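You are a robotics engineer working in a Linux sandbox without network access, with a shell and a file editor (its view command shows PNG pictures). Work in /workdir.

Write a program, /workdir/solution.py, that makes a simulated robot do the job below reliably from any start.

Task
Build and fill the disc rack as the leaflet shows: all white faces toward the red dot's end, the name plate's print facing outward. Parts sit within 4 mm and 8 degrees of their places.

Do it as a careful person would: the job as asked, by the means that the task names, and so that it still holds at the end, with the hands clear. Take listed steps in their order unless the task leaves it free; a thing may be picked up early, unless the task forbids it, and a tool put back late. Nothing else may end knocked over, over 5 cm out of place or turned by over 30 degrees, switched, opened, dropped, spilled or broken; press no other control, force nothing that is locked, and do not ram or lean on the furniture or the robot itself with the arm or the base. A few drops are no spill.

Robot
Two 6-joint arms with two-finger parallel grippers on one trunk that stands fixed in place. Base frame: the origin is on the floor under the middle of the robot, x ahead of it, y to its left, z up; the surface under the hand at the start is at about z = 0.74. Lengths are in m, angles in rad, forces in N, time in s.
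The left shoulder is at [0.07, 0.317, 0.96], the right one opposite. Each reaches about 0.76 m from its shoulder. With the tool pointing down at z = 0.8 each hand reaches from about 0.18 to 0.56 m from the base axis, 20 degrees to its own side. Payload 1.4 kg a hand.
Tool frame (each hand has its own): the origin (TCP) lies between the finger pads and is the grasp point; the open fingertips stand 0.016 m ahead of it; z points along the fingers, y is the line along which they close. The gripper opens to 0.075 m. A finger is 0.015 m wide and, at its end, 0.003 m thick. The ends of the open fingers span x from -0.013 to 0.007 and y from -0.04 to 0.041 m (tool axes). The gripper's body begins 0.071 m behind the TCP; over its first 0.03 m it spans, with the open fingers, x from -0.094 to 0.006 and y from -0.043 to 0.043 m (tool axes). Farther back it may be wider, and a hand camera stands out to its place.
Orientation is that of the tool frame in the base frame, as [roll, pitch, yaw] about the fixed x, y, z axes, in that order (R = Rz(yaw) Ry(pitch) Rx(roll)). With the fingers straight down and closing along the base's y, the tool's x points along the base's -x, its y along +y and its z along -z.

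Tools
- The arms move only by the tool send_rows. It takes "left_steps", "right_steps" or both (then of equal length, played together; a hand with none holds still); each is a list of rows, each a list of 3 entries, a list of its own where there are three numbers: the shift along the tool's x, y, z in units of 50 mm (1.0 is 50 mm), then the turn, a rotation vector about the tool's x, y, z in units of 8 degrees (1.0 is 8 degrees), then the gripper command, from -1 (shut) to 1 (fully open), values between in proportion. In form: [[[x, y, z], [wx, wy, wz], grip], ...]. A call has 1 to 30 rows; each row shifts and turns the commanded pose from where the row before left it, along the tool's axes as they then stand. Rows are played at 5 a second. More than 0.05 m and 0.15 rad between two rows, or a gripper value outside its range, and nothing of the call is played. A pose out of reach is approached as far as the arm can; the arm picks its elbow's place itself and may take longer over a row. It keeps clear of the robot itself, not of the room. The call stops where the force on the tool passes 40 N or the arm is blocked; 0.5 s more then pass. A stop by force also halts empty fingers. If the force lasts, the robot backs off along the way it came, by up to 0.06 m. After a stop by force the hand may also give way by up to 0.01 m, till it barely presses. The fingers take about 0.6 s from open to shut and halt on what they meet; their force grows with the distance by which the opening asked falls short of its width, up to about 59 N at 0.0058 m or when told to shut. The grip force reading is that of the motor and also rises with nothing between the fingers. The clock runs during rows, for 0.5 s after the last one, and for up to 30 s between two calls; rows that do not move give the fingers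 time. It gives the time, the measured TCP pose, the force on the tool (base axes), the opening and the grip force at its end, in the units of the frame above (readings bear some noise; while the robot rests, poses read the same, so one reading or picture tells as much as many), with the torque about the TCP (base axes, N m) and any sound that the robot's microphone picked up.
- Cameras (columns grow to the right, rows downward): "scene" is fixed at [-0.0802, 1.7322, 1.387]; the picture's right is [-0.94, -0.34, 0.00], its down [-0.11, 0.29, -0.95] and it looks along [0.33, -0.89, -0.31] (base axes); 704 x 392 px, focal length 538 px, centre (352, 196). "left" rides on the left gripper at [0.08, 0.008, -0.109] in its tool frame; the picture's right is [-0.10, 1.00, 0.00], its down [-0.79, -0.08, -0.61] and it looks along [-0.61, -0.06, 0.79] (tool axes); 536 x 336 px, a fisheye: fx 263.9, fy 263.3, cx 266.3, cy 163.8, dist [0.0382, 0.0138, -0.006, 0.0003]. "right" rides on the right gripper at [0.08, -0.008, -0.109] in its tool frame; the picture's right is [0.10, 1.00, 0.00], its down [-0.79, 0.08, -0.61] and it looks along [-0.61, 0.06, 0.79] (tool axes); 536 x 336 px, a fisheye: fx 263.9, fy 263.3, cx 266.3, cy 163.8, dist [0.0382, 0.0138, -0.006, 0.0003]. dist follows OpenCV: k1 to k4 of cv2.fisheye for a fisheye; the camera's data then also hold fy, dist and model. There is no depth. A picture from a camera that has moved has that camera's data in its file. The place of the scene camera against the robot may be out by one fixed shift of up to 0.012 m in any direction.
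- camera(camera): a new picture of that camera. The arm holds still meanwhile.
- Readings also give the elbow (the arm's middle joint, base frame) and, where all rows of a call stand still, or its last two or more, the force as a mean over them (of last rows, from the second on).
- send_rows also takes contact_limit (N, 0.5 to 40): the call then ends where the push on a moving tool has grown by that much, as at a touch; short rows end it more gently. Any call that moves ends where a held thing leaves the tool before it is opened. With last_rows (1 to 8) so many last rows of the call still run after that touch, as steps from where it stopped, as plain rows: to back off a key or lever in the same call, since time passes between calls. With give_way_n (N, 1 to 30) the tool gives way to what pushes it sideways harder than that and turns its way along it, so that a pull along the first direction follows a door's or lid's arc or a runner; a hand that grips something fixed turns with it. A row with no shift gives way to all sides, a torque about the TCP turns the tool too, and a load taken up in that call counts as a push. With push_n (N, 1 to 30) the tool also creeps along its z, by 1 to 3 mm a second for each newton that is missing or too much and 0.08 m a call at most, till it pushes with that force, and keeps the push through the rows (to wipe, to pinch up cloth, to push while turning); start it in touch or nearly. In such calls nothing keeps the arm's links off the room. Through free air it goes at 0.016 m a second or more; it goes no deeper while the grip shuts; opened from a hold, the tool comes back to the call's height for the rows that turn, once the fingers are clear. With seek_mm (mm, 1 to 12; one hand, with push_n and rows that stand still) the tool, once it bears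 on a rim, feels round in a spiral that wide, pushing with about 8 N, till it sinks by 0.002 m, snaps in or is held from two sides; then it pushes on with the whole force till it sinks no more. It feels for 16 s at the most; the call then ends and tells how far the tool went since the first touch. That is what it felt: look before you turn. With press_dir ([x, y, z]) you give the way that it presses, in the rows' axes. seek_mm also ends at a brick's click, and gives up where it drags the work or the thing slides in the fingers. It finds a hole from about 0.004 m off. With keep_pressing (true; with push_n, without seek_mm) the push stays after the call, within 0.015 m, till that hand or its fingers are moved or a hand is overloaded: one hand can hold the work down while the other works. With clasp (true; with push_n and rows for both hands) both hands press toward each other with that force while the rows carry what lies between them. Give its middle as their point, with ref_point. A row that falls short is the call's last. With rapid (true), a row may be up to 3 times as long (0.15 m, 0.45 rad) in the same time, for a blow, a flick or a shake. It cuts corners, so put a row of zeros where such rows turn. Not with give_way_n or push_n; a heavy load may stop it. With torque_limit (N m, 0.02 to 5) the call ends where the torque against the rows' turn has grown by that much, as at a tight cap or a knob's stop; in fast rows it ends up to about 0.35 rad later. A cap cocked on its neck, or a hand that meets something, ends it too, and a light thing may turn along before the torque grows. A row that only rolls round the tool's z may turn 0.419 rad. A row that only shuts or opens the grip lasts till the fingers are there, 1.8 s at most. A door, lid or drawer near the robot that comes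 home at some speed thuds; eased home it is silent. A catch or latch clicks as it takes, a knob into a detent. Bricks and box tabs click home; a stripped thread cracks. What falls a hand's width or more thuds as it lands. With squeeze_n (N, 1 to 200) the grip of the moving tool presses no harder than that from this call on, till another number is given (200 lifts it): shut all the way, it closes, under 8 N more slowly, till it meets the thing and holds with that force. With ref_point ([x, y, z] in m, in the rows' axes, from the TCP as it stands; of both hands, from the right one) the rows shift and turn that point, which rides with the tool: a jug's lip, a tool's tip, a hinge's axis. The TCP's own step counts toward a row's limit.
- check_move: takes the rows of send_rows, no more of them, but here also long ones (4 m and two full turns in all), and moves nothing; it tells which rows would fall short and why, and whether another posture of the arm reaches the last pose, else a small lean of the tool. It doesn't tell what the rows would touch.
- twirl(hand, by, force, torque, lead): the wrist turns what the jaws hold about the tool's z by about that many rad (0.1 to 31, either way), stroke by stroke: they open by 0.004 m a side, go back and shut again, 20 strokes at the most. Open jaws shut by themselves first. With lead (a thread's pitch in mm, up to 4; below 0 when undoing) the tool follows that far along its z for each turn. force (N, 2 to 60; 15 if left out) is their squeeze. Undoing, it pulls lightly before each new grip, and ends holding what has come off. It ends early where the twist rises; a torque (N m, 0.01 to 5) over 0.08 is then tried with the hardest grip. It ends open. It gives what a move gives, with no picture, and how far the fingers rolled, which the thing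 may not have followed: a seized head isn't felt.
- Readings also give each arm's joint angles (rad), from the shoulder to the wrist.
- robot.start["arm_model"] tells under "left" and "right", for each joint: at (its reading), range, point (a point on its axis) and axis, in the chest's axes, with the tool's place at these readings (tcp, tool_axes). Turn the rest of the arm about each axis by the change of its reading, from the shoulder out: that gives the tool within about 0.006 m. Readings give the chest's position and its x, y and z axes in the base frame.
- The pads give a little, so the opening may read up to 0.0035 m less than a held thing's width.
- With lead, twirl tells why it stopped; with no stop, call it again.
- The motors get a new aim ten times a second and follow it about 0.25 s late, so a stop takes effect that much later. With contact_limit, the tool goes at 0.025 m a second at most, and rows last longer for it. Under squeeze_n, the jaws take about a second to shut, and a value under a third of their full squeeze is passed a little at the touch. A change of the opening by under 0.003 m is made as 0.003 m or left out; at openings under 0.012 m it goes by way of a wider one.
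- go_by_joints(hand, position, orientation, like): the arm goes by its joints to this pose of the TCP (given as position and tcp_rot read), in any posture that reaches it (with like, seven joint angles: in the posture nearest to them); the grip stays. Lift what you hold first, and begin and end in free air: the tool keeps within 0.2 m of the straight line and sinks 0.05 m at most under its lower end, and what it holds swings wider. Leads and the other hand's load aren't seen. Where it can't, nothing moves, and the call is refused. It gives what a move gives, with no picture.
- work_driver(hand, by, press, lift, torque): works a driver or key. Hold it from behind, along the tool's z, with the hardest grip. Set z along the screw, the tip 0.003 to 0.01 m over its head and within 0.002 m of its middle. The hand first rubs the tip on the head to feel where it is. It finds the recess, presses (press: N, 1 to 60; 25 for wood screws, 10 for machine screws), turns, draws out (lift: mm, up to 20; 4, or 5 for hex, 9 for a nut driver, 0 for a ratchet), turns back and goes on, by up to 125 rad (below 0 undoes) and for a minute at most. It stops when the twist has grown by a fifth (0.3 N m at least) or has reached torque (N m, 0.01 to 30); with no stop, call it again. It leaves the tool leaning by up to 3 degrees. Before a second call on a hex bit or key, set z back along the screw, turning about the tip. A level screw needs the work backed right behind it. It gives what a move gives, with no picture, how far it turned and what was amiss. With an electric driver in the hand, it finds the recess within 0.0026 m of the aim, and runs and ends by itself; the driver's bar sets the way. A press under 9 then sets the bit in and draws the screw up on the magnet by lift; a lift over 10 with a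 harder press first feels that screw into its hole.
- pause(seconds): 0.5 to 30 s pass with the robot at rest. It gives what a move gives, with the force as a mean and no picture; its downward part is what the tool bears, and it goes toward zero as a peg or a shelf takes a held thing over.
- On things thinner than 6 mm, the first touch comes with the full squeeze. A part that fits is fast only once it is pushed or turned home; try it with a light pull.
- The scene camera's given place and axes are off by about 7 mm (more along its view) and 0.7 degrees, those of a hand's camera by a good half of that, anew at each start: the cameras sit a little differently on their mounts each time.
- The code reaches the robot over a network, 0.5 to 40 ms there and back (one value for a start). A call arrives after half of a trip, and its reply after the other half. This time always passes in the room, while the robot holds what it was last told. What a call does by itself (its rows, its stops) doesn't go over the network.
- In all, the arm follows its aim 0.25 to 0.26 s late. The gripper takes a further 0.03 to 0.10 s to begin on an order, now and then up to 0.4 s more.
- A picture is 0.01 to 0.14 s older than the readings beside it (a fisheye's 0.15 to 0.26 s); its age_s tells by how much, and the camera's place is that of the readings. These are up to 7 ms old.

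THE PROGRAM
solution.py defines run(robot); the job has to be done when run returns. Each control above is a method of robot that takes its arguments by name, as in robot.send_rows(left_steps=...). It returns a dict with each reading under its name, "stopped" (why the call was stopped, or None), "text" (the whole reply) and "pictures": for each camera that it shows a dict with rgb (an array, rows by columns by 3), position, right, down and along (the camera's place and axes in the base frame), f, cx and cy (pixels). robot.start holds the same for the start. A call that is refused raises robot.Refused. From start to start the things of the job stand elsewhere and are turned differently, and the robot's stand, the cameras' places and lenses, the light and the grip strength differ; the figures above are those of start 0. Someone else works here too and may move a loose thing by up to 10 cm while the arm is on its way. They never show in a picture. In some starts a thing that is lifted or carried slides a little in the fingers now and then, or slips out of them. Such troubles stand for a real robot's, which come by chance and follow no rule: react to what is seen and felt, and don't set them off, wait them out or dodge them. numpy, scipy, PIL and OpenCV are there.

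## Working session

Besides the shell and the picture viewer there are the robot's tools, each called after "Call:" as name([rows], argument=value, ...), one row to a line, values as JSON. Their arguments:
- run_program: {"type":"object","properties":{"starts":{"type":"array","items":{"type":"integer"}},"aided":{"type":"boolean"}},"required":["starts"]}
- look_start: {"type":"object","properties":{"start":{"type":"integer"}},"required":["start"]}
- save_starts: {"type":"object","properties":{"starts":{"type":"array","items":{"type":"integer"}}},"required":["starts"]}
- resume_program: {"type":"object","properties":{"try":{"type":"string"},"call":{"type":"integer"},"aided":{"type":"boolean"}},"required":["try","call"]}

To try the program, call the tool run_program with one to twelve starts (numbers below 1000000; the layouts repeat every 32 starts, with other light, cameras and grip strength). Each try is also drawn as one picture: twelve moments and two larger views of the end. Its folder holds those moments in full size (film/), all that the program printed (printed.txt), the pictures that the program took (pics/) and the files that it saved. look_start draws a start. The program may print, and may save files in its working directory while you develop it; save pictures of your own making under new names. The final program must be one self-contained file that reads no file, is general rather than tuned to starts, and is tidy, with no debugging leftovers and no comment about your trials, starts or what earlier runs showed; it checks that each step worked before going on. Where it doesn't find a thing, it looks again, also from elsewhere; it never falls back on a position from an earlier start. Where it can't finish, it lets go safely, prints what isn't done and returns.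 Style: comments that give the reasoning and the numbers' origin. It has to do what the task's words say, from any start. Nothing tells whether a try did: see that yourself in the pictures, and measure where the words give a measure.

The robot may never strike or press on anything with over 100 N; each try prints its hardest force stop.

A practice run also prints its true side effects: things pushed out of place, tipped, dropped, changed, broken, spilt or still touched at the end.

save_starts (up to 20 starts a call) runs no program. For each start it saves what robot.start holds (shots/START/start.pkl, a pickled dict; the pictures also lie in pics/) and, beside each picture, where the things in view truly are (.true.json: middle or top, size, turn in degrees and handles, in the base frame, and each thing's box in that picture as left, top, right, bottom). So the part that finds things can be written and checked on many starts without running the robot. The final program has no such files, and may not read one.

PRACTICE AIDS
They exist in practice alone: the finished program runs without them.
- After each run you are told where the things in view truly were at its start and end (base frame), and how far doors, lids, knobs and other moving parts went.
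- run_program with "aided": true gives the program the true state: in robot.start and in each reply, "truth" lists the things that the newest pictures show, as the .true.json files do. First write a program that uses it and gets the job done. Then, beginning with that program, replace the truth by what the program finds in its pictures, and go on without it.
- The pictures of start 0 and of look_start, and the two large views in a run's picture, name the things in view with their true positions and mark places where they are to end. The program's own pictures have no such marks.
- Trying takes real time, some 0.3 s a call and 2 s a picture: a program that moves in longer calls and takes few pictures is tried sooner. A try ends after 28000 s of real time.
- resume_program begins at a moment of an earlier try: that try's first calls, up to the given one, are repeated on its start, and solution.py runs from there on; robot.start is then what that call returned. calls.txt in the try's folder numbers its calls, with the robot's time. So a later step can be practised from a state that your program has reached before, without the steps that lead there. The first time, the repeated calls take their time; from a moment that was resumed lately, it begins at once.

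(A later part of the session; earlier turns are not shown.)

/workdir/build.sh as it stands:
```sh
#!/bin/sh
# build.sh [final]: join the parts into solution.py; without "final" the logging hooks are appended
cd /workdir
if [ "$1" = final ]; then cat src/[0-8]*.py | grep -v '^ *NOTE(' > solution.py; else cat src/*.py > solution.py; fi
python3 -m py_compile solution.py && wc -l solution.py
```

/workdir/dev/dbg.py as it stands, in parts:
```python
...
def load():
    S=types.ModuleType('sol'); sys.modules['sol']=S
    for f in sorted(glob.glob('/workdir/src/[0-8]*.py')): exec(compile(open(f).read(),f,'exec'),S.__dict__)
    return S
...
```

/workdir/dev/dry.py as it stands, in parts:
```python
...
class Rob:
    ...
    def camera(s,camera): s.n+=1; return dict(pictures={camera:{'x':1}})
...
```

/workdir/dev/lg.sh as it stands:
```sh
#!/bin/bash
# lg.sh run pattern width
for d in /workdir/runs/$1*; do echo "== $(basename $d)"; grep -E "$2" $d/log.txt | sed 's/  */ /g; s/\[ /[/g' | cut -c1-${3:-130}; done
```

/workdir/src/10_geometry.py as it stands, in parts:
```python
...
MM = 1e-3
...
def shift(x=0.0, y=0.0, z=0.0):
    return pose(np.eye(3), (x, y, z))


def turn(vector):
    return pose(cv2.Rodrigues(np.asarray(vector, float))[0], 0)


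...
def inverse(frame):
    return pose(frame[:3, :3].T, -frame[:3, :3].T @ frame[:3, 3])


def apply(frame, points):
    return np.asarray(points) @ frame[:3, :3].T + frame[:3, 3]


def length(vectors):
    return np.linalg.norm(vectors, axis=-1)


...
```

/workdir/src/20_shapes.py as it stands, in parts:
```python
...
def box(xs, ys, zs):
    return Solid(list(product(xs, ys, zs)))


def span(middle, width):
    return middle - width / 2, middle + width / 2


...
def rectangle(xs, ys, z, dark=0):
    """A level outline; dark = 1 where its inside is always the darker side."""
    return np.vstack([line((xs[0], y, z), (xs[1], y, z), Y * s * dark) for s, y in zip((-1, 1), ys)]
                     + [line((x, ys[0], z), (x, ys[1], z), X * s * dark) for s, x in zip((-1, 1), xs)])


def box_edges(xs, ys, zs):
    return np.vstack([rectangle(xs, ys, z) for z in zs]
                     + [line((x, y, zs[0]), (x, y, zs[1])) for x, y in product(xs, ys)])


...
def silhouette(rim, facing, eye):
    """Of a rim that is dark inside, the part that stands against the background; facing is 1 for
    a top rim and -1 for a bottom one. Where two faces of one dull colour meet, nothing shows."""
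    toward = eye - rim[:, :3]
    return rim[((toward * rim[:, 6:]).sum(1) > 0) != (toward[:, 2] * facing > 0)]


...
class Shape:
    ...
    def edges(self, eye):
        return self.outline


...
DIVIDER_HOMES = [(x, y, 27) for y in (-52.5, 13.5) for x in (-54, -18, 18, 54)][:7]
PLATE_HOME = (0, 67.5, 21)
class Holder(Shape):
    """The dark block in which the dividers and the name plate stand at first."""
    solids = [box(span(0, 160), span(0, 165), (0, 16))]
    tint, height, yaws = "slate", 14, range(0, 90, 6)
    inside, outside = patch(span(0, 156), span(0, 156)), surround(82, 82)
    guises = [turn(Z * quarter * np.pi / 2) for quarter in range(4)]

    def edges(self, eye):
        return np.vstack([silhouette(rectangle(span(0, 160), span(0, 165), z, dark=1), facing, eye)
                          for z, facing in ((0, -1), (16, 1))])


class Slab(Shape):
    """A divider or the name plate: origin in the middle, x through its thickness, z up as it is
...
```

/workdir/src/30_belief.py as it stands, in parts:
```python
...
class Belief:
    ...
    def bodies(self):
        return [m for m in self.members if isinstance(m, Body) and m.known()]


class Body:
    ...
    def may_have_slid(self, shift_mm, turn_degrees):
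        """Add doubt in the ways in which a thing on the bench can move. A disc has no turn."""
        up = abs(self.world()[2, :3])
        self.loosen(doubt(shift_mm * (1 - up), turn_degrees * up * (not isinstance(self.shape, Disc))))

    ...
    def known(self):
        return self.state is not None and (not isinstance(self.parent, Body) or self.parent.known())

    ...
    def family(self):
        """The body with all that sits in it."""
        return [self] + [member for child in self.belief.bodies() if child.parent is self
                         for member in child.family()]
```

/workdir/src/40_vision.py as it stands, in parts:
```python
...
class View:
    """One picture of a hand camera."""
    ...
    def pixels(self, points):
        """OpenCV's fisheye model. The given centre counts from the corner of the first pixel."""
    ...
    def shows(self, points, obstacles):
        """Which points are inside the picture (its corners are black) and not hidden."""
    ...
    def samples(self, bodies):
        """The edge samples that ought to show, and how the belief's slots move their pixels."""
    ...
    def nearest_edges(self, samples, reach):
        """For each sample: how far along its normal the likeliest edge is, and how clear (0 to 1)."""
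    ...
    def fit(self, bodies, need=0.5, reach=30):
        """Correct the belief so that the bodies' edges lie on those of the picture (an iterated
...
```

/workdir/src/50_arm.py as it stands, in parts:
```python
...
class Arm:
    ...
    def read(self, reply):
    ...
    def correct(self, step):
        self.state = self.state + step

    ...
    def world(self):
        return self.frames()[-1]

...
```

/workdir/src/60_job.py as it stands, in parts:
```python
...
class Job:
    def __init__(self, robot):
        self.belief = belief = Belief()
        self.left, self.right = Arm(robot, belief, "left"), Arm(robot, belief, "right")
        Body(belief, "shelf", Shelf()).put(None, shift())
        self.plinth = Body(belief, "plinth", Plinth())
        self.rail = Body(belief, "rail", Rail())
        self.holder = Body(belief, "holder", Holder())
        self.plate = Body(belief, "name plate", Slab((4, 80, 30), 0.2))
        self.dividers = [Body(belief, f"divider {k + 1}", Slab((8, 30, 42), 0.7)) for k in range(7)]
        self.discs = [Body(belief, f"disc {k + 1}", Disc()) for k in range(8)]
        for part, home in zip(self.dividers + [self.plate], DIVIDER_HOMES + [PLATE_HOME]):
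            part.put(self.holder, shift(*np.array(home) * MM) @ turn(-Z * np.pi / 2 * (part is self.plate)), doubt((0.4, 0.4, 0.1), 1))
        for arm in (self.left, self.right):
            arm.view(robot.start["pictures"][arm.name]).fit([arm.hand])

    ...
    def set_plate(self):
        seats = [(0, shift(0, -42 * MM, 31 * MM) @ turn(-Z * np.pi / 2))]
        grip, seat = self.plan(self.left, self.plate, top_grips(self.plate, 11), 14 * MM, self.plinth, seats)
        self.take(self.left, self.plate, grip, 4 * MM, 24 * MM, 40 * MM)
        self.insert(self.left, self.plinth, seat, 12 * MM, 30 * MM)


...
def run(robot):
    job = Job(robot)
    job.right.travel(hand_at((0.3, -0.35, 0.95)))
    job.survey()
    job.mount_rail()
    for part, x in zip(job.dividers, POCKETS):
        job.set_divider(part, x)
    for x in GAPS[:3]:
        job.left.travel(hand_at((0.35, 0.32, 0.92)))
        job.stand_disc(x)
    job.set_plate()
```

```bash
cd /workdir; dev/lg.sh 015 ' (A|C|SLID|STOPPED|meet|given|discs) ' 120
```

```text
== 015_start1
33s c27 p11 A rail [-0.38 0.16 -7.96] [-0.03 -0.24 -0.35] [0.6 1.2 1.3] [-0.03 -0.14 -0.29] pli:0.87 rai:0.89
35s c29 p12 C rail [-0.36 0.22 -13.61] [-0.06 -0.23 -0.36] [-0.3 1.4 2.8] [-0.05 -0.13 -0.26] pli:0.86 rai:0.89
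56s c47 p17 A divider 1 [0.57 -0.08 -8.02] [0.35 -0.08 0.69] [-6.6 0.4 -0.9] [-0.5 -0.4 -0.78] pli:0.86 div:0.91
58s c49 p18 C divider 1 [0.51 -0.08 -16.92] [-0.43 -0.22 0.34] [-4.4 1.1 0.6] [-0.5 -0.4 -0.76] pli:0.88 div:0.93
82s c72 p25 A divider 2 [0.51 0.71 -8.7 ] [1.14 -0.01 1.29] [-6.5 1.7 1.9] [-0.14 -0.45 -0.51] pli:0.84 div:0.84
83s c74 p26 C divider 2 [0.09 0.21 -17.72] [-1.08 0.19 0.53] [-3.6 0.1 3.5] [0.02 -0.38 -0.1 ] pli:0.83 div:0.74 div:0.0
103s c90 p31 A divider 3 [1.94 4.3 -0.74] [1.89 -0.18 0.92] [-4.8 0.7 11.8] [-0.01 -0.57 -0.41] pli:0.84 div:0.89
110s c98 p34 A divider 3 [0.78 -0.38 -1.89] [0.28 -1.07 1.11] [-5.9 0.3 2.7] [0.32 -0.59 -0.47] pli:0.84 div:0.88
116s c103 p36 A divider 3 [0.8 1.24 -5.77] [1.64 -0.55 0.14] [-6.6 2.3 -1. ] [-0.23 -0.61 -0.53] pli:0.85 div:0.94
118s c105 p37 C divider 3 [0.23 0.21 -17.37] [-0.24 0.83 0.25] [-9.1 1.6 0.7] [-0.19 -0.39 -0.4 ] pli:0.84 div:0.92
138s c124 p43 A divider 4 [0.15 0.32 -6.78] [0.47 -0.6 0.39] [-6.9 1.1 -0.6] [0.08 -0.42 -0.2 ] pli:0.81 div:0.93
140s c126 p44 C divider 4 [0.36 -0.14 -17.54] [-0.23 0.07 0.25] [1.5 0.6 3.2] [0.1 -0.38 -0.12] pli:0.83 div:0.89
164s c148 p51 A divider 5 [0.4 0.11 -9.14] [0.06 0.9 0.65] [-6.5 0.6 0.4] [-1.12 -0.43 -1.02] pli:0.85 div:0.90
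166s c150 p52 C divider 5 [0.16 0.06 -15.65] [0.02 0.72 0.2 ] [0.7 -0.9 1.9] [-1.14 -0.44 -1.07] pli:0.79 div:0.92
189s c170 p58 A divider 6 [0.38 -0.51 -7.77] [-1.04 0.43 0.21] [-7.4 1.6 0. ] [-0.97 -0.4 -0.76] pli:0.78 div:0.82
190s c172 p59 C divider 6 [0.29 -0.05 -19.35] [0.42 0.28 0.12] [9. -1.6 1.7] [-1.09 -0.32 -1.11] pli:0.77 div:0.75
212s c191 p65 A divider 7 [-0.02 0.58 -9.8 ] [0.36 0.67 -0.49] [-5.7 1.4 -0.5] [-0.35 -0.35 -0.28] pli:0.78 div:0.93
214s c193 p66 C divider 7 [-0.16 0.05 -16.36] [-0.08 -0.01 -0.21] [-1.5 -0.6 1.1] [-0.35 -0.29 -0.37] pli:0.79 div:0.91
223s c199 p67 discs [0.3 0.08 -1. ] [0.4 0.02 1. ] [0.5 -0.19 -1. ] [0.61 -0.1 -1. ] [0.25 0.01 1. ] [0.5 -0.05 1. ] [0.
235s c209 p70 meet 0.56 [0.32 0. 0.88] [27.63 31.36 85.66 68.15 -65.38 -95.69] [-53.13 -3.08 131.22 7.06 4.85 94.87] 
240s c212 p71 given [0. 0.1 -0.3 -0.1 -0.2 0. ] dis:0.85
264s c230 p77 A disc 5 [0.88 -0.72 -4.91] [0.14 0.16 -0.41] [1.6 -0.5 1. ] [0.29 -0.29 -0. ] pli:0.80 dis:0.78
267s c232 p78 C disc 5 [0.44 0.94 -29.9 ] [0.04 -0.43 0.03] [-4.8 0.4 1.8] [0.11 -0.29 0.38] pli:0.84 dis:0.77
282s c243 p80 meet 0.48 [0.32 0. 0.88] [33.87 6.34 130.64 -13.36 -40.9 -23.53] [-28.07 23.46 93.98 45.34 42.24 -24.76] 
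287s c246 p81 given [0. 0.1 -0.1 -0.2 0. 0.1] dis:0.87
308s c267 p88 A disc 1 [0.54 -2.59 -5.98] [0.38 0.41 -0.3 ] [-1.4 -0.9 0.1] [-1.12 -0.3 -1.22] pli:0.77 dis:0.77
311s c269 p89 C disc 1 [0.02 1.17 -27.29] [-0.14 0.42 0.04] [-3.3 -0.5 2.3] [-1.24 -0.31 -1.23] pli:0.79 dis:0.55 dis:0.
332s c289 p94 meet 0.48 [0.32 0. 0.88] [34.15 6.43 130.99 -17.3 -41.69 -21.11] [-28.07 23.46 93.98 45.34 42.24 -24.76] 
336s c292 p95 SLID disc 3 [-2.1 0.1 11.4 -0. -2.7 0.1] dis:0.00 dis:0.84
336s c292 p95 given [-10.8 0. 1.9 -0.1 -2.7 0. ] 
361s c318 p104 A disc 3 [-0.39 -0.51 -3. ] [-0.56 0.13 -0.21] [0. -0.5 0.7] [-0. -0.25 -0.64] pli:0.76 dis:0.66 dis:0.00
368s c326 p107 A disc 3 [0.2 -0.73 -5.97] [0.17 0.15 0.07] [0.4 0. 1.1] [-0.02 -0.16 -0.58] pli:0.73 dis:0.70 dis:0.00
370s c328 p108 C disc 3 [0.74 -0.41 -27.38] [0.17 0.45 -0.06] [0.6 0. 5.5] [-0.18 -0.3 -0.56] pli:0.78 dis:0.68 dis:0.00
== 015_start16
29s c21 p9 A rail [-0.36 0.19 -5.51] [0.14 0.05 -0.01] [-5.5 1.4 0.4] [-0.02 -0.12 -0.03] pli:0.68 rai:0.89
31s c23 p10 C rail [-0.46 0.23 -13.64] [0.01 0.13 -0.07] [-0.7 -0.5 0.8] [-0. -0.11 -0.02] pli:0.70 rai:0.86
56s c45 p17 A divider 1 [0.59 -0.04 -6.05] [-1.49 -0.43 0.66] [-7.1 0.8 1.5] [-0.51 -0.27 -0.56] pli:0.83 div:0.90
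58s c47 p18 C divider 1 [0.54 0.12 -17.86] [-0.23 -0.04 0.3 ] [8. -1.3 3.5] [-0.57 -0.24 -0.52] pli:0.83 div:0.93
81s c66 p24 A divider 2 [0.74 3.86 -0.8 ] [1.03 -0.9 -0.16] [-5.7 0.5 10.2] [-0.08 0.38 -0.17] pli:0.84 div:0.84
88s c72 p26 A divider 2 [0.72 -0.96 -0.66] [0.19 -0.21 0.04] [-5.8 0.4 7.6] [0.07 0.09 -0.23] pli:0.82 div:0.70 div:0.00
93s c77 p28 A divider 2 [0.46 0.23 -4.55] [0.47 0. 0.96] [-7.5 1. 0.1] [0.12 -0.36 -0.35] pli:0.83 div:0.80
95s c79 p29 C divider 2 [0.26 -0.11 -17.15] [-2.05 0.02 0.55] [-5.6 1.5 0.6] [-0.3 -0.39 -0.35] pli:0.83 div:0.83
120s c100 p35 A divider 3 [0.31 0.01 -7.64] [-0.21 -0.34 0.71] [-7.1 1. 0.7] [0.19 -0.34 -0.36] pli:0.81 div:0.91
121s c102 p36 C divider 3 [0.2 -0.18 -16.12] [-0.48 0.07 0.48] [-0.7 0.6 1.9] [0.1 -0.37 -0.28] pli:0.82 div:0.94
146s c123 p42 A divider 4 [0.15 -0.43 -7.57] [0.38 0.31 0.37] [-7.2 0.6 0.5] [-0.12 -0.26 -0.37] pli:0.79 div:0.83
147s c125 p43 C divider 4 [0.19 -0.46 -16.26] [-0.35 0.26 0.22] [1.2 -0.3 1.6] [-0.16 -0.28 -0.3 ] pli:0.80 div:0.89
170s c145 p50 A divider 5 [0.62 5.89 -0.69] [1.89 0.51 1.28] [-5.9 1.5 12. ] [-0.05 -0.17 -0.18] pli:0.79 div:0.89
177s c151 p52 A divider 5 [0.14 0.42 -4.63] [0.34 0.18 0.45] [-7.7 2.1 -0.3] [0.06 -0.21 -0.17] pli:0.79 div:0.83
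179s c153 p53 C divider 5 [0.22 -0.17 -17.36] [-0. 0.12 -0.01] [-6.8 2.4 -0.1] [-0.08 -0.28 -0.08] pli:0.78 div:0.80
201s c170 p58 A divider 6 [0.17 0.15 -7.88] [-1.57 1.31 0.64] [-6.2 2.8 -0.3] [-0.41 -0.28 -0.47] pli:0.80 div:0.85
202s c172 p59 C divider 6 [0.06 -0.38 -17.61] [-0.24 -0.02 0.1 ] [6.2 -2.8 3.5] [-0.43 -0.19 -0.44] pli:0.80 div:0.92
225s c190 p64 A divider 7 [0.2 -0.24 -4.28] [-1.38 0.88 1.34] [-7.1 1.8 -0.4] [-0.76 -0.21 -0.58] pli:0.79 div:0.79
226s c192 p65 C divider 7 [0.13 -0.26 -17.82] [-0.29 -0.33 -0.09] [6.3 -2.2 3.5] [-0.76 -0.23 -0.59] pli:0.78 div:0.85
235s c198 p66 discs [0.55 -0.14 1. ] [0.29 0. -1. ] [0.38 -0.02 -1. ] [0.48 -0.24 -1. ] [0.51 -0.02 1. ] rig:0.94 pli:0.
246s c206 p68 meet 0.48 [0.32 0. 0.88] [34.02 6.35 130.49 -13.55 -40.85 -23.25] [-28.07 23.46 93.98 45.34 42.24 -24.76] 
250s c209 p69 given [0.1 0.2 0. -0.3 0.4 0.1] dis:0.82
271s c229 p76 A disc 2 [0.53 -1.7 -7.31] [0.2 -0.34 -0.31] [2.3 -0.6 0.9] [-0.24 -0.25 -0.59] pli:0.79 dis:0.84
273s c231 p77 C disc 2 [-0.15 0.15 -27.45] [-0.29 -0.15 -0.26] [-3.2 -0.8 0.5] [-0.35 -0.3 -0.66] pli:0.78 dis:0.72 dis:
291s c246 p81 meet 0.48 [0.32 0. 0.88] [34.06 6.29 130.33 -12.96 -40.7 -23.47] [-28.07 23.46 93.98 45.34 42.24 -24.76] 
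295s c249 p82 given [0.4 0.1 -0.1 -0.4 0.1 0.1] dis:0.85
315s c267 p88 A disc 4 [-0.75 -0.29 -5.34] [-0.05 -0.15 -0.41] [0.1 -0.4 1.4] [1.19 -0.18 0.33] pli:0.78 dis:0.83
317s c269 p89 C disc 4 [1.32 0.01 -27.19] [-0.22 0.74 -0.65] [-0.8 0.5 1.5] [1.14 -0.39 -0.09] pli:0.78 dis:0.88
332s c281 p92 meet 0.48 [0.32 0. 0.88] [33.53 5.55 130.84 -12.95 -41.3 -23.55] [-28.07 23.46 93.98 45.34 42.24 -24.76] 
337s c284 p93 given [-0.4 0.1 -0.8 -0.3 -0.3 0.1] dis:0.82
355s c301 p99 A disc 3 [-1.15 -0.3 -7.68] [-0.1 -0.25 -0.34] [1.2 -0.1 1.1] [-0.02 -0.21 -0.57] pli:0.79 dis:0.80
357s c303 p100 C disc 3 [0.45 0.56 -28.28] [-0.07 0.44 -0.69] [-0.1 0.2 1.7] [-0.1 -0.39 -0.55] pli:0.77 dis:0.73 dis:0.
382s c321 p105 A name plate [0.48 -0.4 -9.08] [0.45 0.02 0.38] [-4.9 0. 0.9] [0.06 -0.07 0.11] pli:0.72 nam:0.89
383s c323 p106 C name plate [0.52 -0.07 -9.3 ] [0.4 -0.08 0.33] [-4.7 0.1 4.7] [0.05 -0.09 0.07] pli:0.73 nam:0.95
== 015_start3
30s c24 p10 A rail [-0.06 0.3 -5.36] [-0.16 -0.28 0.13] [0. 0.2 1. ] [-0.93 -0.09 -0.08] pli:0.90 rai:0.92
32s c26 p11 C rail [-0.14 -0.44 -13.28] [0.3 -0.3 0.03] [-1.1 -0.1 0.8] [-0.86 -0.07 -0.11] pli:0.92 rai:0.94
55s c45 p17 A divider 1 [0.25 0.41 -7.26] [0.36 -0.36 1.01] [-9.1 0.7 0.9] [-0.33 -0.06 -0.38] pli:0.87 div:0.79
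56s c47 p18 C divider 1 [0.32 -0.1 -17.67] [0.18 -0.3 0.36] [1. -0.3 3.7] [-0.37 -0.26 -0.36] pli:0.87 div:0.91
77s c63 p23 A divider 2 [0.5 0.18 -8.97] [-1.18 -0.4 0.97] [-8.6 0.8 -0.9] [-1.13 -0.21 -0.97] pli:0.85 div:0.93
78s c65 p24 C divider 2 [0.3 -0.05 -18.19] [1.54 0.24 0.5 ] [3.8 -1.3 4. ] [-0.81 -0.17 -0.82] pli:0.86 div:0.92
100s c82 p29 A divider 3 [0.37 0.25 -7.53] [-1.47 -0.45 1.27] [-11.7 1.4 0. ] [-0.19 -0.27 -0.2 ] pli:0.85 div:0.96
102s c84 p30 C divider 3 [0.12 0.27 -17.75] [0.54 -0.04 0.48] [7.1 -0.9 3.6] [-0.48 -0.23 -0.46] pli:0.84 div:0.84
124s c102 p35 A divider 4 [0.4 -0.06 -7.03] [0.25 -0.11 0.82] [-7.4 1. -0.4] [-0.19 -0.21 -0.36] pli:0.84 div:0.89
126s c104 p36 C divider 4 [0.15 -0.23 -16.38] [0.59 -0.13 0.45] [-0.7 0.2 2.3] [-0.43 -0.22 -0.65] pli:0.86 div:0.89
147s c121 p41 A divider 5 [0.35 -0.11 -7.68] [0.3 -0.09 1.03] [-8.3 2. 0.8] [-0.67 -0.16 -0.5 ] pli:0.85 div:0.86
148s c123 p42 C divider 5 [0.25 -0.28 -17.23] [-0.03 -0.13 0.58] [-5.7 2.2 0.7] [-0.85 -0.24 -0.63] pli:0.86 div:0.95
170s c140 p47 A divider 6 [1.59 1.1 -0.45] [-0.37 0.17 0.83] [-8.2 2.5 5.2] [-0.39 -0.14 -1.15] pli:0.85 div:0.95
182s c154 p52 A divider 6 [0.22 -0.72 -0.62] [-1.45 0.7 0.21] [-4. 0.6 2. ] [-0.09 -0.15 -1.07] pli:0.84 div:0.84
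190s c163 p55 A divider 6 [-0.57 1.88 0.37] [-0.7 0.74 0.31] [-8.5 1.2 8.2] [-0.23 -0.13 -1.14] pli:0.85 div:0.88
199s c172 p58 A divider 6 [0.06 0.42 -8.32] [-0.23 0.98 0.08] [-8.1 2.4 -0.5] [-0.75 -0.15 -1.03] pli:0.85 div:0.77
201s c174 p59 C divider 6 [0.27 -0.15 -17.54] [-1.16 0.49 0.16] [0.1 -0.3 0.9] [-0.54 -0.27 -0.5 ] pli:0.86 div:0.96
228s c200 p67 A divider 7 [0.26 -0.39 -9.22] [-1.65 1.33 0.12] [-8.7 2.4 -0.9] [-1.16 -0.31 -0.72] pli:0.84 div:0.97
230s c202 p68 C divider 7 [0.31 -0.59 -17.6 ] [-0.48 -0.11 0.28] [8.1 -2.2 3.9] [-1.07 -0.3 -0.75] pli:0.86 div:0.95
239s c208 p69 discs [0.38 0.08 1. ] [0.27 0.07 -1. ] [0.48 -0.05 1. ] rig:0.98 pli:0.98 dis:0.81 dis:0.00 dis:0.71 dis:0
249s c216 p71 meet 0.48 [0.32 0. 0.88] [33.84 6.15 130.57 -12.93 -40.87 -23.65] [-28.07 23.46 93.98 45.34 42.24 -24.76] 
253s c219 p72 given [-0.1 0. -0.2 -0.2 -0. 0.1] dis:0.78
273s c237 p78 A disc 2 [1.03 -1.08 -7.47] [0.35 0.22 -0.16] [3. -0.2 1.5] [-0.86 0.03 -0.56] pli:0.83 dis:0.92
275s c239 p79 C disc 2 [1.1 -0.64 -27.38] [-0.07 0.29 -0.33] [0.6 -0.2 1.9] [-1.05 -0.05 -0.39] pli:0.85 dis:0.86
290s c250 p81 meet 0.48 [0.32 0. 0.88] [27.81 31.15 85.8 67.72 -64.84 -95.16] [-53.13 -3.08 131.22 7.06 4.85 94.87] 
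296s c253 p82 given [-0.2 0.2 -0.5 0.1 -0.3 -0. ] dis:0.80
326s c281 p91 A disc 3 [0.82 -2.53 -6.11] [0.47 0.05 0.05] [1.5 0.6 1.2] [-0.51 -0.14 0.39] pli:0.80 dis:0.86
329s c283 p92 C disc 3 [0.47 0.6 -26.18] [-0.06 0.06 0.01] [-1. -0.5 1.7] [-0.65 -0.22 0.29] pli:0.82 dis:0.79
345s c294 p94 meet 0.49 [0.32 0. 0.88] [27.84 31.21 85.82 67.69 -65.46 -95.2 ] [-53.13 -3.08 131.22 7.06 4.85 94.87] 
350s c297 p95 given [0. 0.2 -0.2 0.1 0.1 -0. ] dis:0.80
374s c315 p101 A disc 1 [0.75 -1.04 -6.39] [-0.1 0.3 0.05] [7.3 -0.9 -0.4] [-0.31 -0.07 0.52] pli:0.80 dis:0.90
376s c317 p102 C disc 1 [1. 1.89 -23.11] [-0.4 0.46 0.15] [-3.2 0. 1.3] [-0.11 -0.17 0.53] pli:0.79 dis:0.96
399s c337 p108 A name plate [0.36 0.73 -6.17] [0.06 -0.13 -0.01] [2.3 -0.5 -0.5] [0.02 -0.13 0.02] pli:0.74 nam:0.98
401s c339 p109 C name plate [1.02 0.64 -9.89] [0.2 0.21 0.16] [-0.1 -0.1 2.6] [0.11 -0.17 0.04] pli:0.77 nam:0.99
```

```bash
cd /workdir && ls runs/015_start16/film; tail -12 runs/015_start1/log.txt | cut -c1-200 | grep -v '^ '; python3 - <<'EOF'
import cv2,glob,numpy as np
im=cv2.imread('/workdir/runs/015_start16/film.png'); print(im.shape)
h=im.shape[0]; a=im[int(h*.58):]
b=np.hstack([cv2.imread(f'/workdir/runs/015_start1/ov/{n:03d}.jpg') for n in (95,109)]); b=cv2.resize(b,(a.shape[1],int(b.shape[0]*a.shape[1]/b.shape[1])),interpolation=cv2.INTER_AREA)
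cv2.imwrite('/workdir/v/m.png',np.vstack([a,b]))
EOF
```

```text
00_0s.png
01_25s.png
02_44s.png
03_69s.png
04_93s.png
05_114s.png
06_146s.png
07_173s.png
08_220s.png
09_278s.png
10_328s.png
11_386s.png
<run_path>.Setback: the holder is not where it was
(1000, 1280, 3)
```

View /workdir/v/m.png

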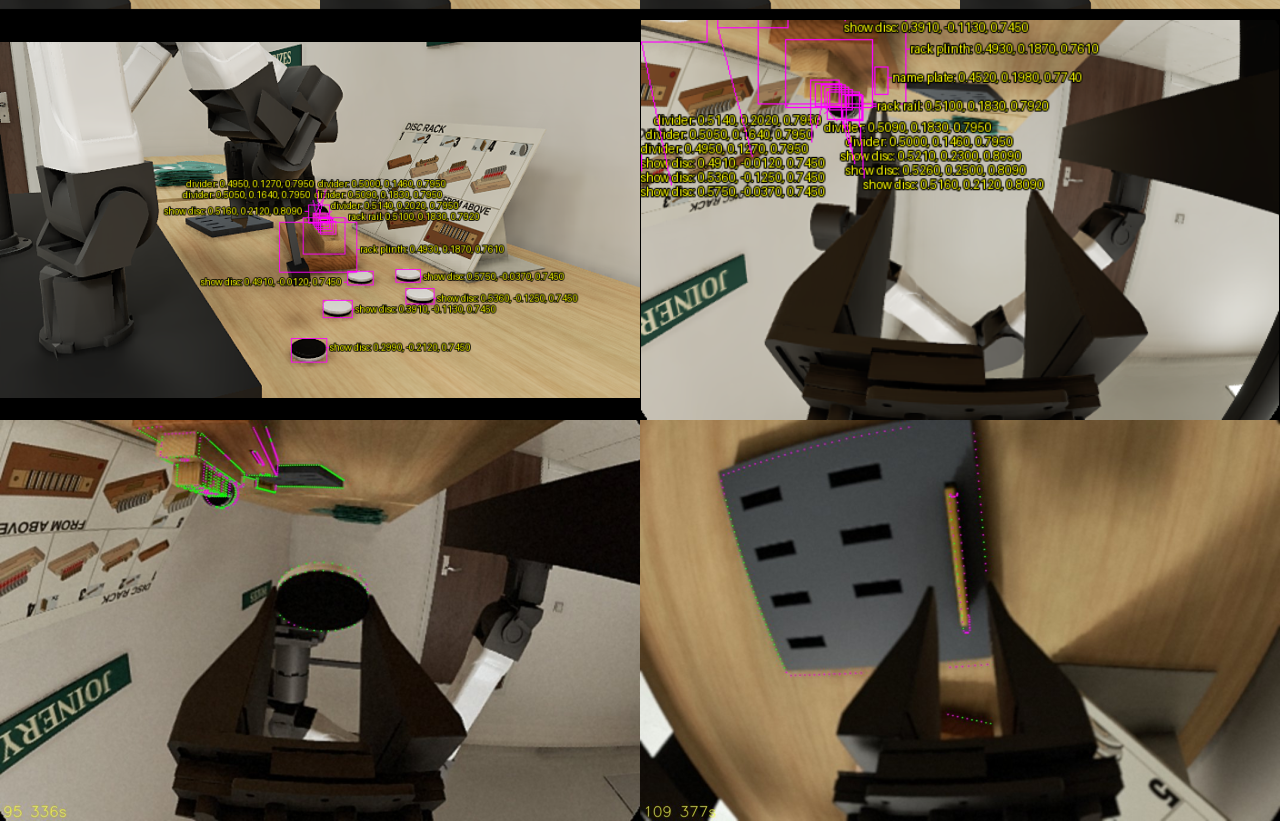

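```bash
cd /workdir && cat dev/g7.py | head -70; grep -h 'aim name\|aim divider 7' runs/015_start{16,3,1}/log.txt | cut -c1-100
```

```text
from dbg import *
S=load(); from sol import *
G=dict(pH=27,pL=280,pW=110,p0=0,sy=-42,sl=81,sw=5,dx=-122,dy=-36,dr=8, rH=24,rW=40,rL=236,pitch=19.5,kw=8.9,kl=31,cR=22.5,cz=19,ex=79,et=10,ew=30,hx=104,hr=4.5, hH=16,hW=160,hL=165,hy=0,dt=8,dw=30)
FIX=dict(pL=.1,pW=.2,p0=.01,rL=.1,rW=.2)
def plinth(g,eye): return np.vstack([rectangle(span(0,280),span(0,110),0)*np.tile([g['pL']/280,g['pW']/110,1],3)+np.r_[0,0,z*MM,[0]*6] for z in(g['p0'],g['pH'])]+[rectangle(span(0,82),span(0,4),0,1)*np.tile([g['sl']/82,g['sw']/4,1],3)+np.r_[0,g['sy']*MM,g['pH']*MM,[0]*6],circle((g['dx'],g['dy'],g['pH']),g['dr'])])
def sb(c,s,s0): return box_edges(*(span(0,v) for v in s0))*np.tile(np.divide(s,s0),3)+np.r_[np.array(c)*MM,[0]*6]
def rail(g,eye):
    H=g['rH'];E=[sb((0,0,H/2),(g['rL'],g['rW'],H),(236,40,24))]; ys=np.linspace(-12,12,9); zs=g['cz']+g['cR']-np.sqrt(g['cR']**2-ys**2)
    for s in(-1,1):
        E+=[sb((s*g['ex'],0,36),(g['et'],g['ew'],24),(10,30,24)),circle((s*g['hx'],0,H),g['hr'],1,10)]
        for k in range(-3,4):
            x=k*g['pitch'];E+=[curve(np.c_[0*ys+x+s*g['kw']/2,ys,zs],X*s),line((x-4,s*g['kl']/2,H),(x+4,s*g['kl']/2,H),Y*s)]
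    return np.vstack(E)
def holder(g,eye):
    E=[silhouette(rectangle(span(0,160),span(0,165),z,1),f,eye)*np.tile([g['hW']/160,g['hL']/165,g['hH']/16],3)+np.r_[0,g['hy']*MM,[0]*7] for z,f in((0,-1),(16,1))]
    return np.vstack(E)
def div(g,eye): return sb((0,0,0),(g['dt'],g['dw'],42),(8,30,42))
Plinth.solids=[box(span(0,276),span(0,106),(0,24))]
Rail.solids=[box(span(0,233),span(s*17.75,2.5),(1,21)) for s in(-1,1)]+[box(span(s*96,41),span(0,38),(1,21)) for s in(-1,1)]+[box(span(s*79,8.5),span(0,28),(21,47.5)) for s in(-1,1)]+[box(span(0,148),span(0,31),(0,16))]
items=[]
for d in sys.argv[1:]:
  for f in sorted(glob.glob(f'/workdir/runs/{d}/ov/*.pkl'))[2:]:
    arm,pic=pickle.load(open(f,'rb')); v=View(arm.camera,pic)
    for b in arm.belief.bodies():
        fn=dict(pli=plinth,rai=rail,hol=holder,div=div).get(b.name[:3])
        if fn: b.shape.edges=(lambda eye,fn=fn:fn(G,eye))
    for b in arm.belief.bodies():
        if b.name in('plinth','rail','holder'):
            fam=b.family() if b.name=='holder' else [b]
            if v.samples(fam).weights.sum()>90: items.append((v,b,fam))
print(len(items)); K=list(G); G0=dict(G)
for it,R in enumerate((4,3,3,2,2,2)):
    H=np.diag([1/FIX.get(k,3)**2*(100 if k in FIX else 1) for k in K]); r=H@np.array([G0[k]-G[k] for k in K]); sup={}
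    for v,b,fam in items:
        eye=v.camera.world()[:3,3]
        def pts(): return np.vstack([apply(c.world(),c.shape.edges(apply(inverse(c.world()),eye))[:,:3]) for c in fam])
        P=pts(); ok=v.shows(P,v.belief.bodies()); m=v.samples(fam); o,c=v.nearest_edges(m,R); W=c*m.weights/(1+(o/(.3*R))**2)
        A=np.einsum('ni,nij->nj',m.normals,m.motion)[:,b.slots]; J=np.zeros((len(o),len(K)))
        for j,k in enumerate(K):
            if (j<10)!=(b.name=='plinth') or (j>22)!=(b.name=='holder'): continue
            G[k]+=.01; J[:,j]=((v.pixels(pts()[ok])-m.pixels)*m.normals).sum(1)/.01; G[k]-=.01
        Ai=np.linalg.inv(A.T@(A*W[:,None])+np.diag([1e5]*3+[1e3]*3)); Bm=J.T@(A*W[:,None]); x=Ai@A.T@(W*o)
        H+=J.T@(J*W[:,None])-Bm@Ai@Bm.T; r+=J.T@(W*o)-Bm@x; b.pend=(x,Ai@Bm.T); sup.setdefault(b.name,[]).append(np.average((abs(o)<.5)*c,weights=m.weights))
    st=np.linalg.solve(H,r)
    for k,x in zip(K,st): G[k]+=x
    for v,b,fam in items: b.correct(b.pend[0]-b.pend[1]@st)
    print({k:round(np.mean(x),3).item() for k,x in sup.items()})
print(' '.join(f'{k}={G[k]:.2f}({e:.2f})' for k,e in zip(K,np.sqrt(np.diag(np.linalg.inv(H))))))
209s c177 p60 aim divider 7 [-2.3 -0.1 -2.1 -0.3 -0.1  0.3] hol:0.96
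211s c180 p61 aim divider 7 [ 0.3  1.2  0.1 -0.1 -0.  -0.3] hol:0.87
367s c308 p101 aim name plate [-1.9  1.4 -1.  -0.  -0.6 -0.5] hol:0.91
370s c311 p102 aim name plate [-0.7 -0.1 -0.   0.1  0.2  0.3] hol:0.90
207s c179 p60 aim divider 7 [-1.   1.9 -0.9 -0.8 -0.1 -0.3] hol:0.99
209s c181 p61 aim divider 7 [ 1.7  0.3  0.5 -0.1 -0.1 -0.3] hol:0.94
383s c322 p103 aim name plate [ 0.8  1.8  2.4 -0.   0.5  0.3] hol:0.95
385s c324 p104 aim name plate [ 0.2  0.8 -0.5 -0.1  0.5  0.4] hol:0.94
197s c177 p60 aim divider 7 [-0.9  0.6 -0.9 -0.1 -0.1  0.7] hol:0.77
199s c180 p61 aim divider 7 [ 1.3  0.9  0.1 -0.1  0.2 -0.2] hol:0.78
```

```bash
cd /workdir && cat > dev/g8.py <<'EOF'
"""refit of the holder's figures from logged views"""
from dbg import *
S=load(); from sol import *
G=dict(hH=16,hW=160,hL=165,hy=0,kw=10,kl=32,dt=7.3,dw=29.3,dh=41.3,pt=3.8,pw=79.8,ph=29.8,py=0)
def sb(c,s,s0): return box_edges(*(span(0,v) for v in s0))*np.tile(np.divide(s,s0),3)+np.r_[np.array(c)*MM,[0]*6]
def holder(g,eye):
    E=[silhouette(rectangle(span(0,160),span(0,165),z,1),f,eye)*np.tile([g['hW']/160,g['hL']/165,g['hH']/16],3)+np.r_[0,g['hy']*MM,[0]*7] for z,f in((0,-1),(16,1))]
    E+=[rectangle(span(0,10),span(0,32),0,1)*np.tile([g['kw']/10,g['kl']/32,1],3)+np.r_[x*MM,y*MM,g['hH']*MM,[0]*6] for x,y,_ in DIVIDER_HOMES]
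    return np.vstack(E)
def div(g,eye): return sb((0,0,0),(g['dt'],g['dw'],g['dh']),(8,30,42))
def plate(g,eye): return sb((g['py'],0,0),(g['pt'],g['pw'],g['ph']),(4,80,30))
Holder.solids=[box(span(0,156),span(0,160),(0,14.5))]
items=[]
for d in sys.argv[1:]:
  for f in sorted(glob.glob(f'/workdir/runs/{d}/ov/*.pkl'))[4:]:
    arm,pic=pickle.load(open(f,'rb')); v=View(arm.camera,pic); b=arm.belief.job.holder
    if arm.name!='left' or not b.known() or length((arm.world()-b.world())[:2,3])>.11: continue
    b.may_have_slid(3,1)
    if not v.fit(b.family(),.6): continue
    for c in b.family():
        fn=dict(hol=holder,div=div,nam=plate)[c.name[:3]]; c.shape.edges=(lambda eye,fn=fn:fn(G,eye)); c.shape.grown=-.8
    items.append((v,b,b.family()))
print(len(items)); K=list(G); G0=dict(G)
for it,R in enumerate((4,3,3,2,2,2)):
    H=np.eye(len(K))/9; r=H@np.array([G0[k]-G[k] for k in K]); sup=[]
    for v,b,fam in items:
        eye=v.camera.world()[:3,3]
        def pts(): return np.vstack([apply(c.world(),c.shape.edges(apply(inverse(c.world()),eye))[:,:3]) for c in fam])
        P=pts(); ok=v.shows(P,v.belief.bodies()); m=v.samples(fam); o,c=v.nearest_edges(m,R); W=c*m.weights/(1+(o/(.3*R))**2)
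        A=np.einsum('ni,nij->nj',m.normals,m.motion)[:,b.slots]; J=np.zeros((len(o),len(K)))
        for j,k in enumerate(K):
            G[k]+=.01; J[:,j]=((v.pixels(pts()[ok])-m.pixels)*m.normals).sum(1)/.01; G[k]-=.01
        Ai=np.linalg.inv(A.T@(A*W[:,None])+np.diag([1e5]*3+[1e3]*3)); Bm=J.T@(A*W[:,None]); x=Ai@A.T@(W*o)
        H+=J.T@(J*W[:,None])-Bm@Ai@Bm.T; r+=J.T@(W*o)-Bm@x; b.pend=(x,Ai@Bm.T); sup.append(np.average((abs(o)<.5)*c,weights=m.weights))
    st=np.linalg.solve(H,r)
    for k,x in zip(K,st): G[k]+=x
    for v,b,fam in items: b.correct(b.pend[0]-b.pend[1]@st)
    print(np.mean(sup).round(3),end=' ')
print(' '.join(f'{k}={G[k]:.2f}({e:.2f})' for k,e in zip(K,np.sqrt(np.diag(np.linalg.inv(H))))))
EOF
cd dev && python3 g8.py '015_*'
```

```text
Traceback (most recent call last):
  File "/workdir/dev/g8.py", line 16, in <module>
    arm,pic=pickle.load(open(f,'rb')); v=View(arm.camera,pic); b=arm.belief.job.holder
                                                                 ^^^^^^^^^^^^^^
AttributeError: 'Belief' object has no attribute 'job'
```

```bash
cd /workdir && grep -n "_init" src/90_dev.py; ls runs/015_start1/ov | head -3; cd dev; python3 - <<'EOF'
from dbg import *
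S=load()
for d in sorted(glob.glob('/workdir/runs/015_*')):
    print(d,[hasattr(pickle.load(open(f,'rb'))[0].belief,'job') for f in sorted(glob.glob(d+'/ov/*.pkl'))[:5]])
EOF
sed -i "s/arm,pic=pickle.load(open(f,'rb')); v=View(arm.camera,pic); b=arm.belief.job.holder/if int(f[-7:-4])<5: continue\n    arm,pic=pickle.load(open(f,'rb')); v=View(arm.camera,pic); b=arm.belief.job.holder/" g8.py; python3 g8.py '015_*'
```

```text
16:_init = Job.__init__
18:    _G.job = self; _init(self, robot); self.belief.job = self
19:Job.__init__ = _i
001.jpg
001.pkl
002.jpg
/workdir/runs/015_start1 [False, False, True, True, True]
/workdir/runs/015_start16 [False, False, True, True, True]
/workdir/runs/015_start3 [False, False, True, True, True]
50
0.675 0.736 0.736 0.738 0.74 0.741 hH=15.56(0.21) hW=160.10(0.06) hL=165.11(0.14) hy=0.09(0.07) kw=10.28(0.03) kl=32.67(0.05) dt=7.25(0.02) dw=29.28(0.06) dh=40.96(0.43) pt=3.67(0.08) pw=79.86(0.12) ph=29.61(0.47) py=-0.14(0.10)
```

```bash
cd /workdir && python3 - <<'EOF'
p='/workdir/src/20_shapes.py'; s=open(p).read()
s=s.replace('''    guises = [turn(Z * quarter * np.pi / 2) for quarter in range(4)]

    def edges(self, eye):
        return np.vstack([silhouette(rectangle(span(0, 160), span(0, 165), z, dark=1), facing, eye)
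                          for z, facing in ((0, -1), (16, 1))])''','''    guises = [turn(Z * quarter * np.pi / 2) for quarter in range(4)]
    pockets = ([rectangle(span(x, 10.3), span(y, 32.5), 16, dark=1) for x, y, _ in DIVIDER_HOMES]
               + [rectangle(span(0, 82.4), span(PLATE_HOME[1], 6.4), 16, dark=1)])

    def edges(self, eye):
        return np.vstack([silhouette(rectangle(span(0, 160), span(0, 165), z, dark=1), facing, eye)
                          for z, facing in ((0, -1), (16, 1))] + self.pockets)''')
open(p,'w').write(s)
p='/workdir/src/60_job.py'; s=open(p).read()
s=s.replace("shift(0, -42 * MM, 31 * MM)","shift(0, -42 * MM, 34 * MM)").replace("seat, 12 * MM, 30 * MM)","seat, 9 * MM, 30 * MM)").replace("GAPS[:3]","GAPS").replace("Slab((4, 80, 30), 0.2)","Slab((4, 80, 30), 0.3)")
open(p,'w').write(s)
EOF
./build.sh; python3 dev/dry.py 2>&1 | grep -E '^[0-9]' | cut -c1-90
```

```text
1185 solution.py
0 471s 131 pictures, cpu 4 no way to reach the name plate and its place
1 483s 137 pictures, cpu 4 
2 504s 137 pictures, cpu 4 
3 500s 137 pictures, cpu 4 
4 181s 53 pictures, cpu 1 no way to reach the disc 3 and its place
5 465s 131 pictures, cpu 4 no way to reach the name plate and its place
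6 458s 121 pictures, cpu 4    self.take(self.right, disc, self.lying_grip(self.right, disc
7 478s 131 pictures, cpu 4 no way to reach the name plate and its place
8 445s 121 pictures, cpu 4    self.take(self.right, disc, self.lying_grip(self.right, disc
9 6s 1 pictures, cpu 0 no way to reach the rail and its place
10 511s 137 pictures, cpu 4 
11 516s 137 pictures, cpu 4 
12 494s 137 pictures, cpu 4 
13 4s 1 pictures, cpu 0 no way to reach the rail and its place
14 507s 137 pictures, cpu 4 
15 513s 137 pictures, cpu 4 
16 483s 137 pictures, cpu 4 
17 172s 51 pictures, cpu 1    self.take(self.right, disc, self.lying_grip(self.right, disc
18 171s 53 pictures, cpu 1 no way to reach the disc 2 and its place
19 503s 131 pictures, cpu 5 no way to reach the name plate and its place
20 397s 103 pictures, cpu 4 no way to reach the disc 4 and its place
21 507s 137 pictures, cpu 5 
```

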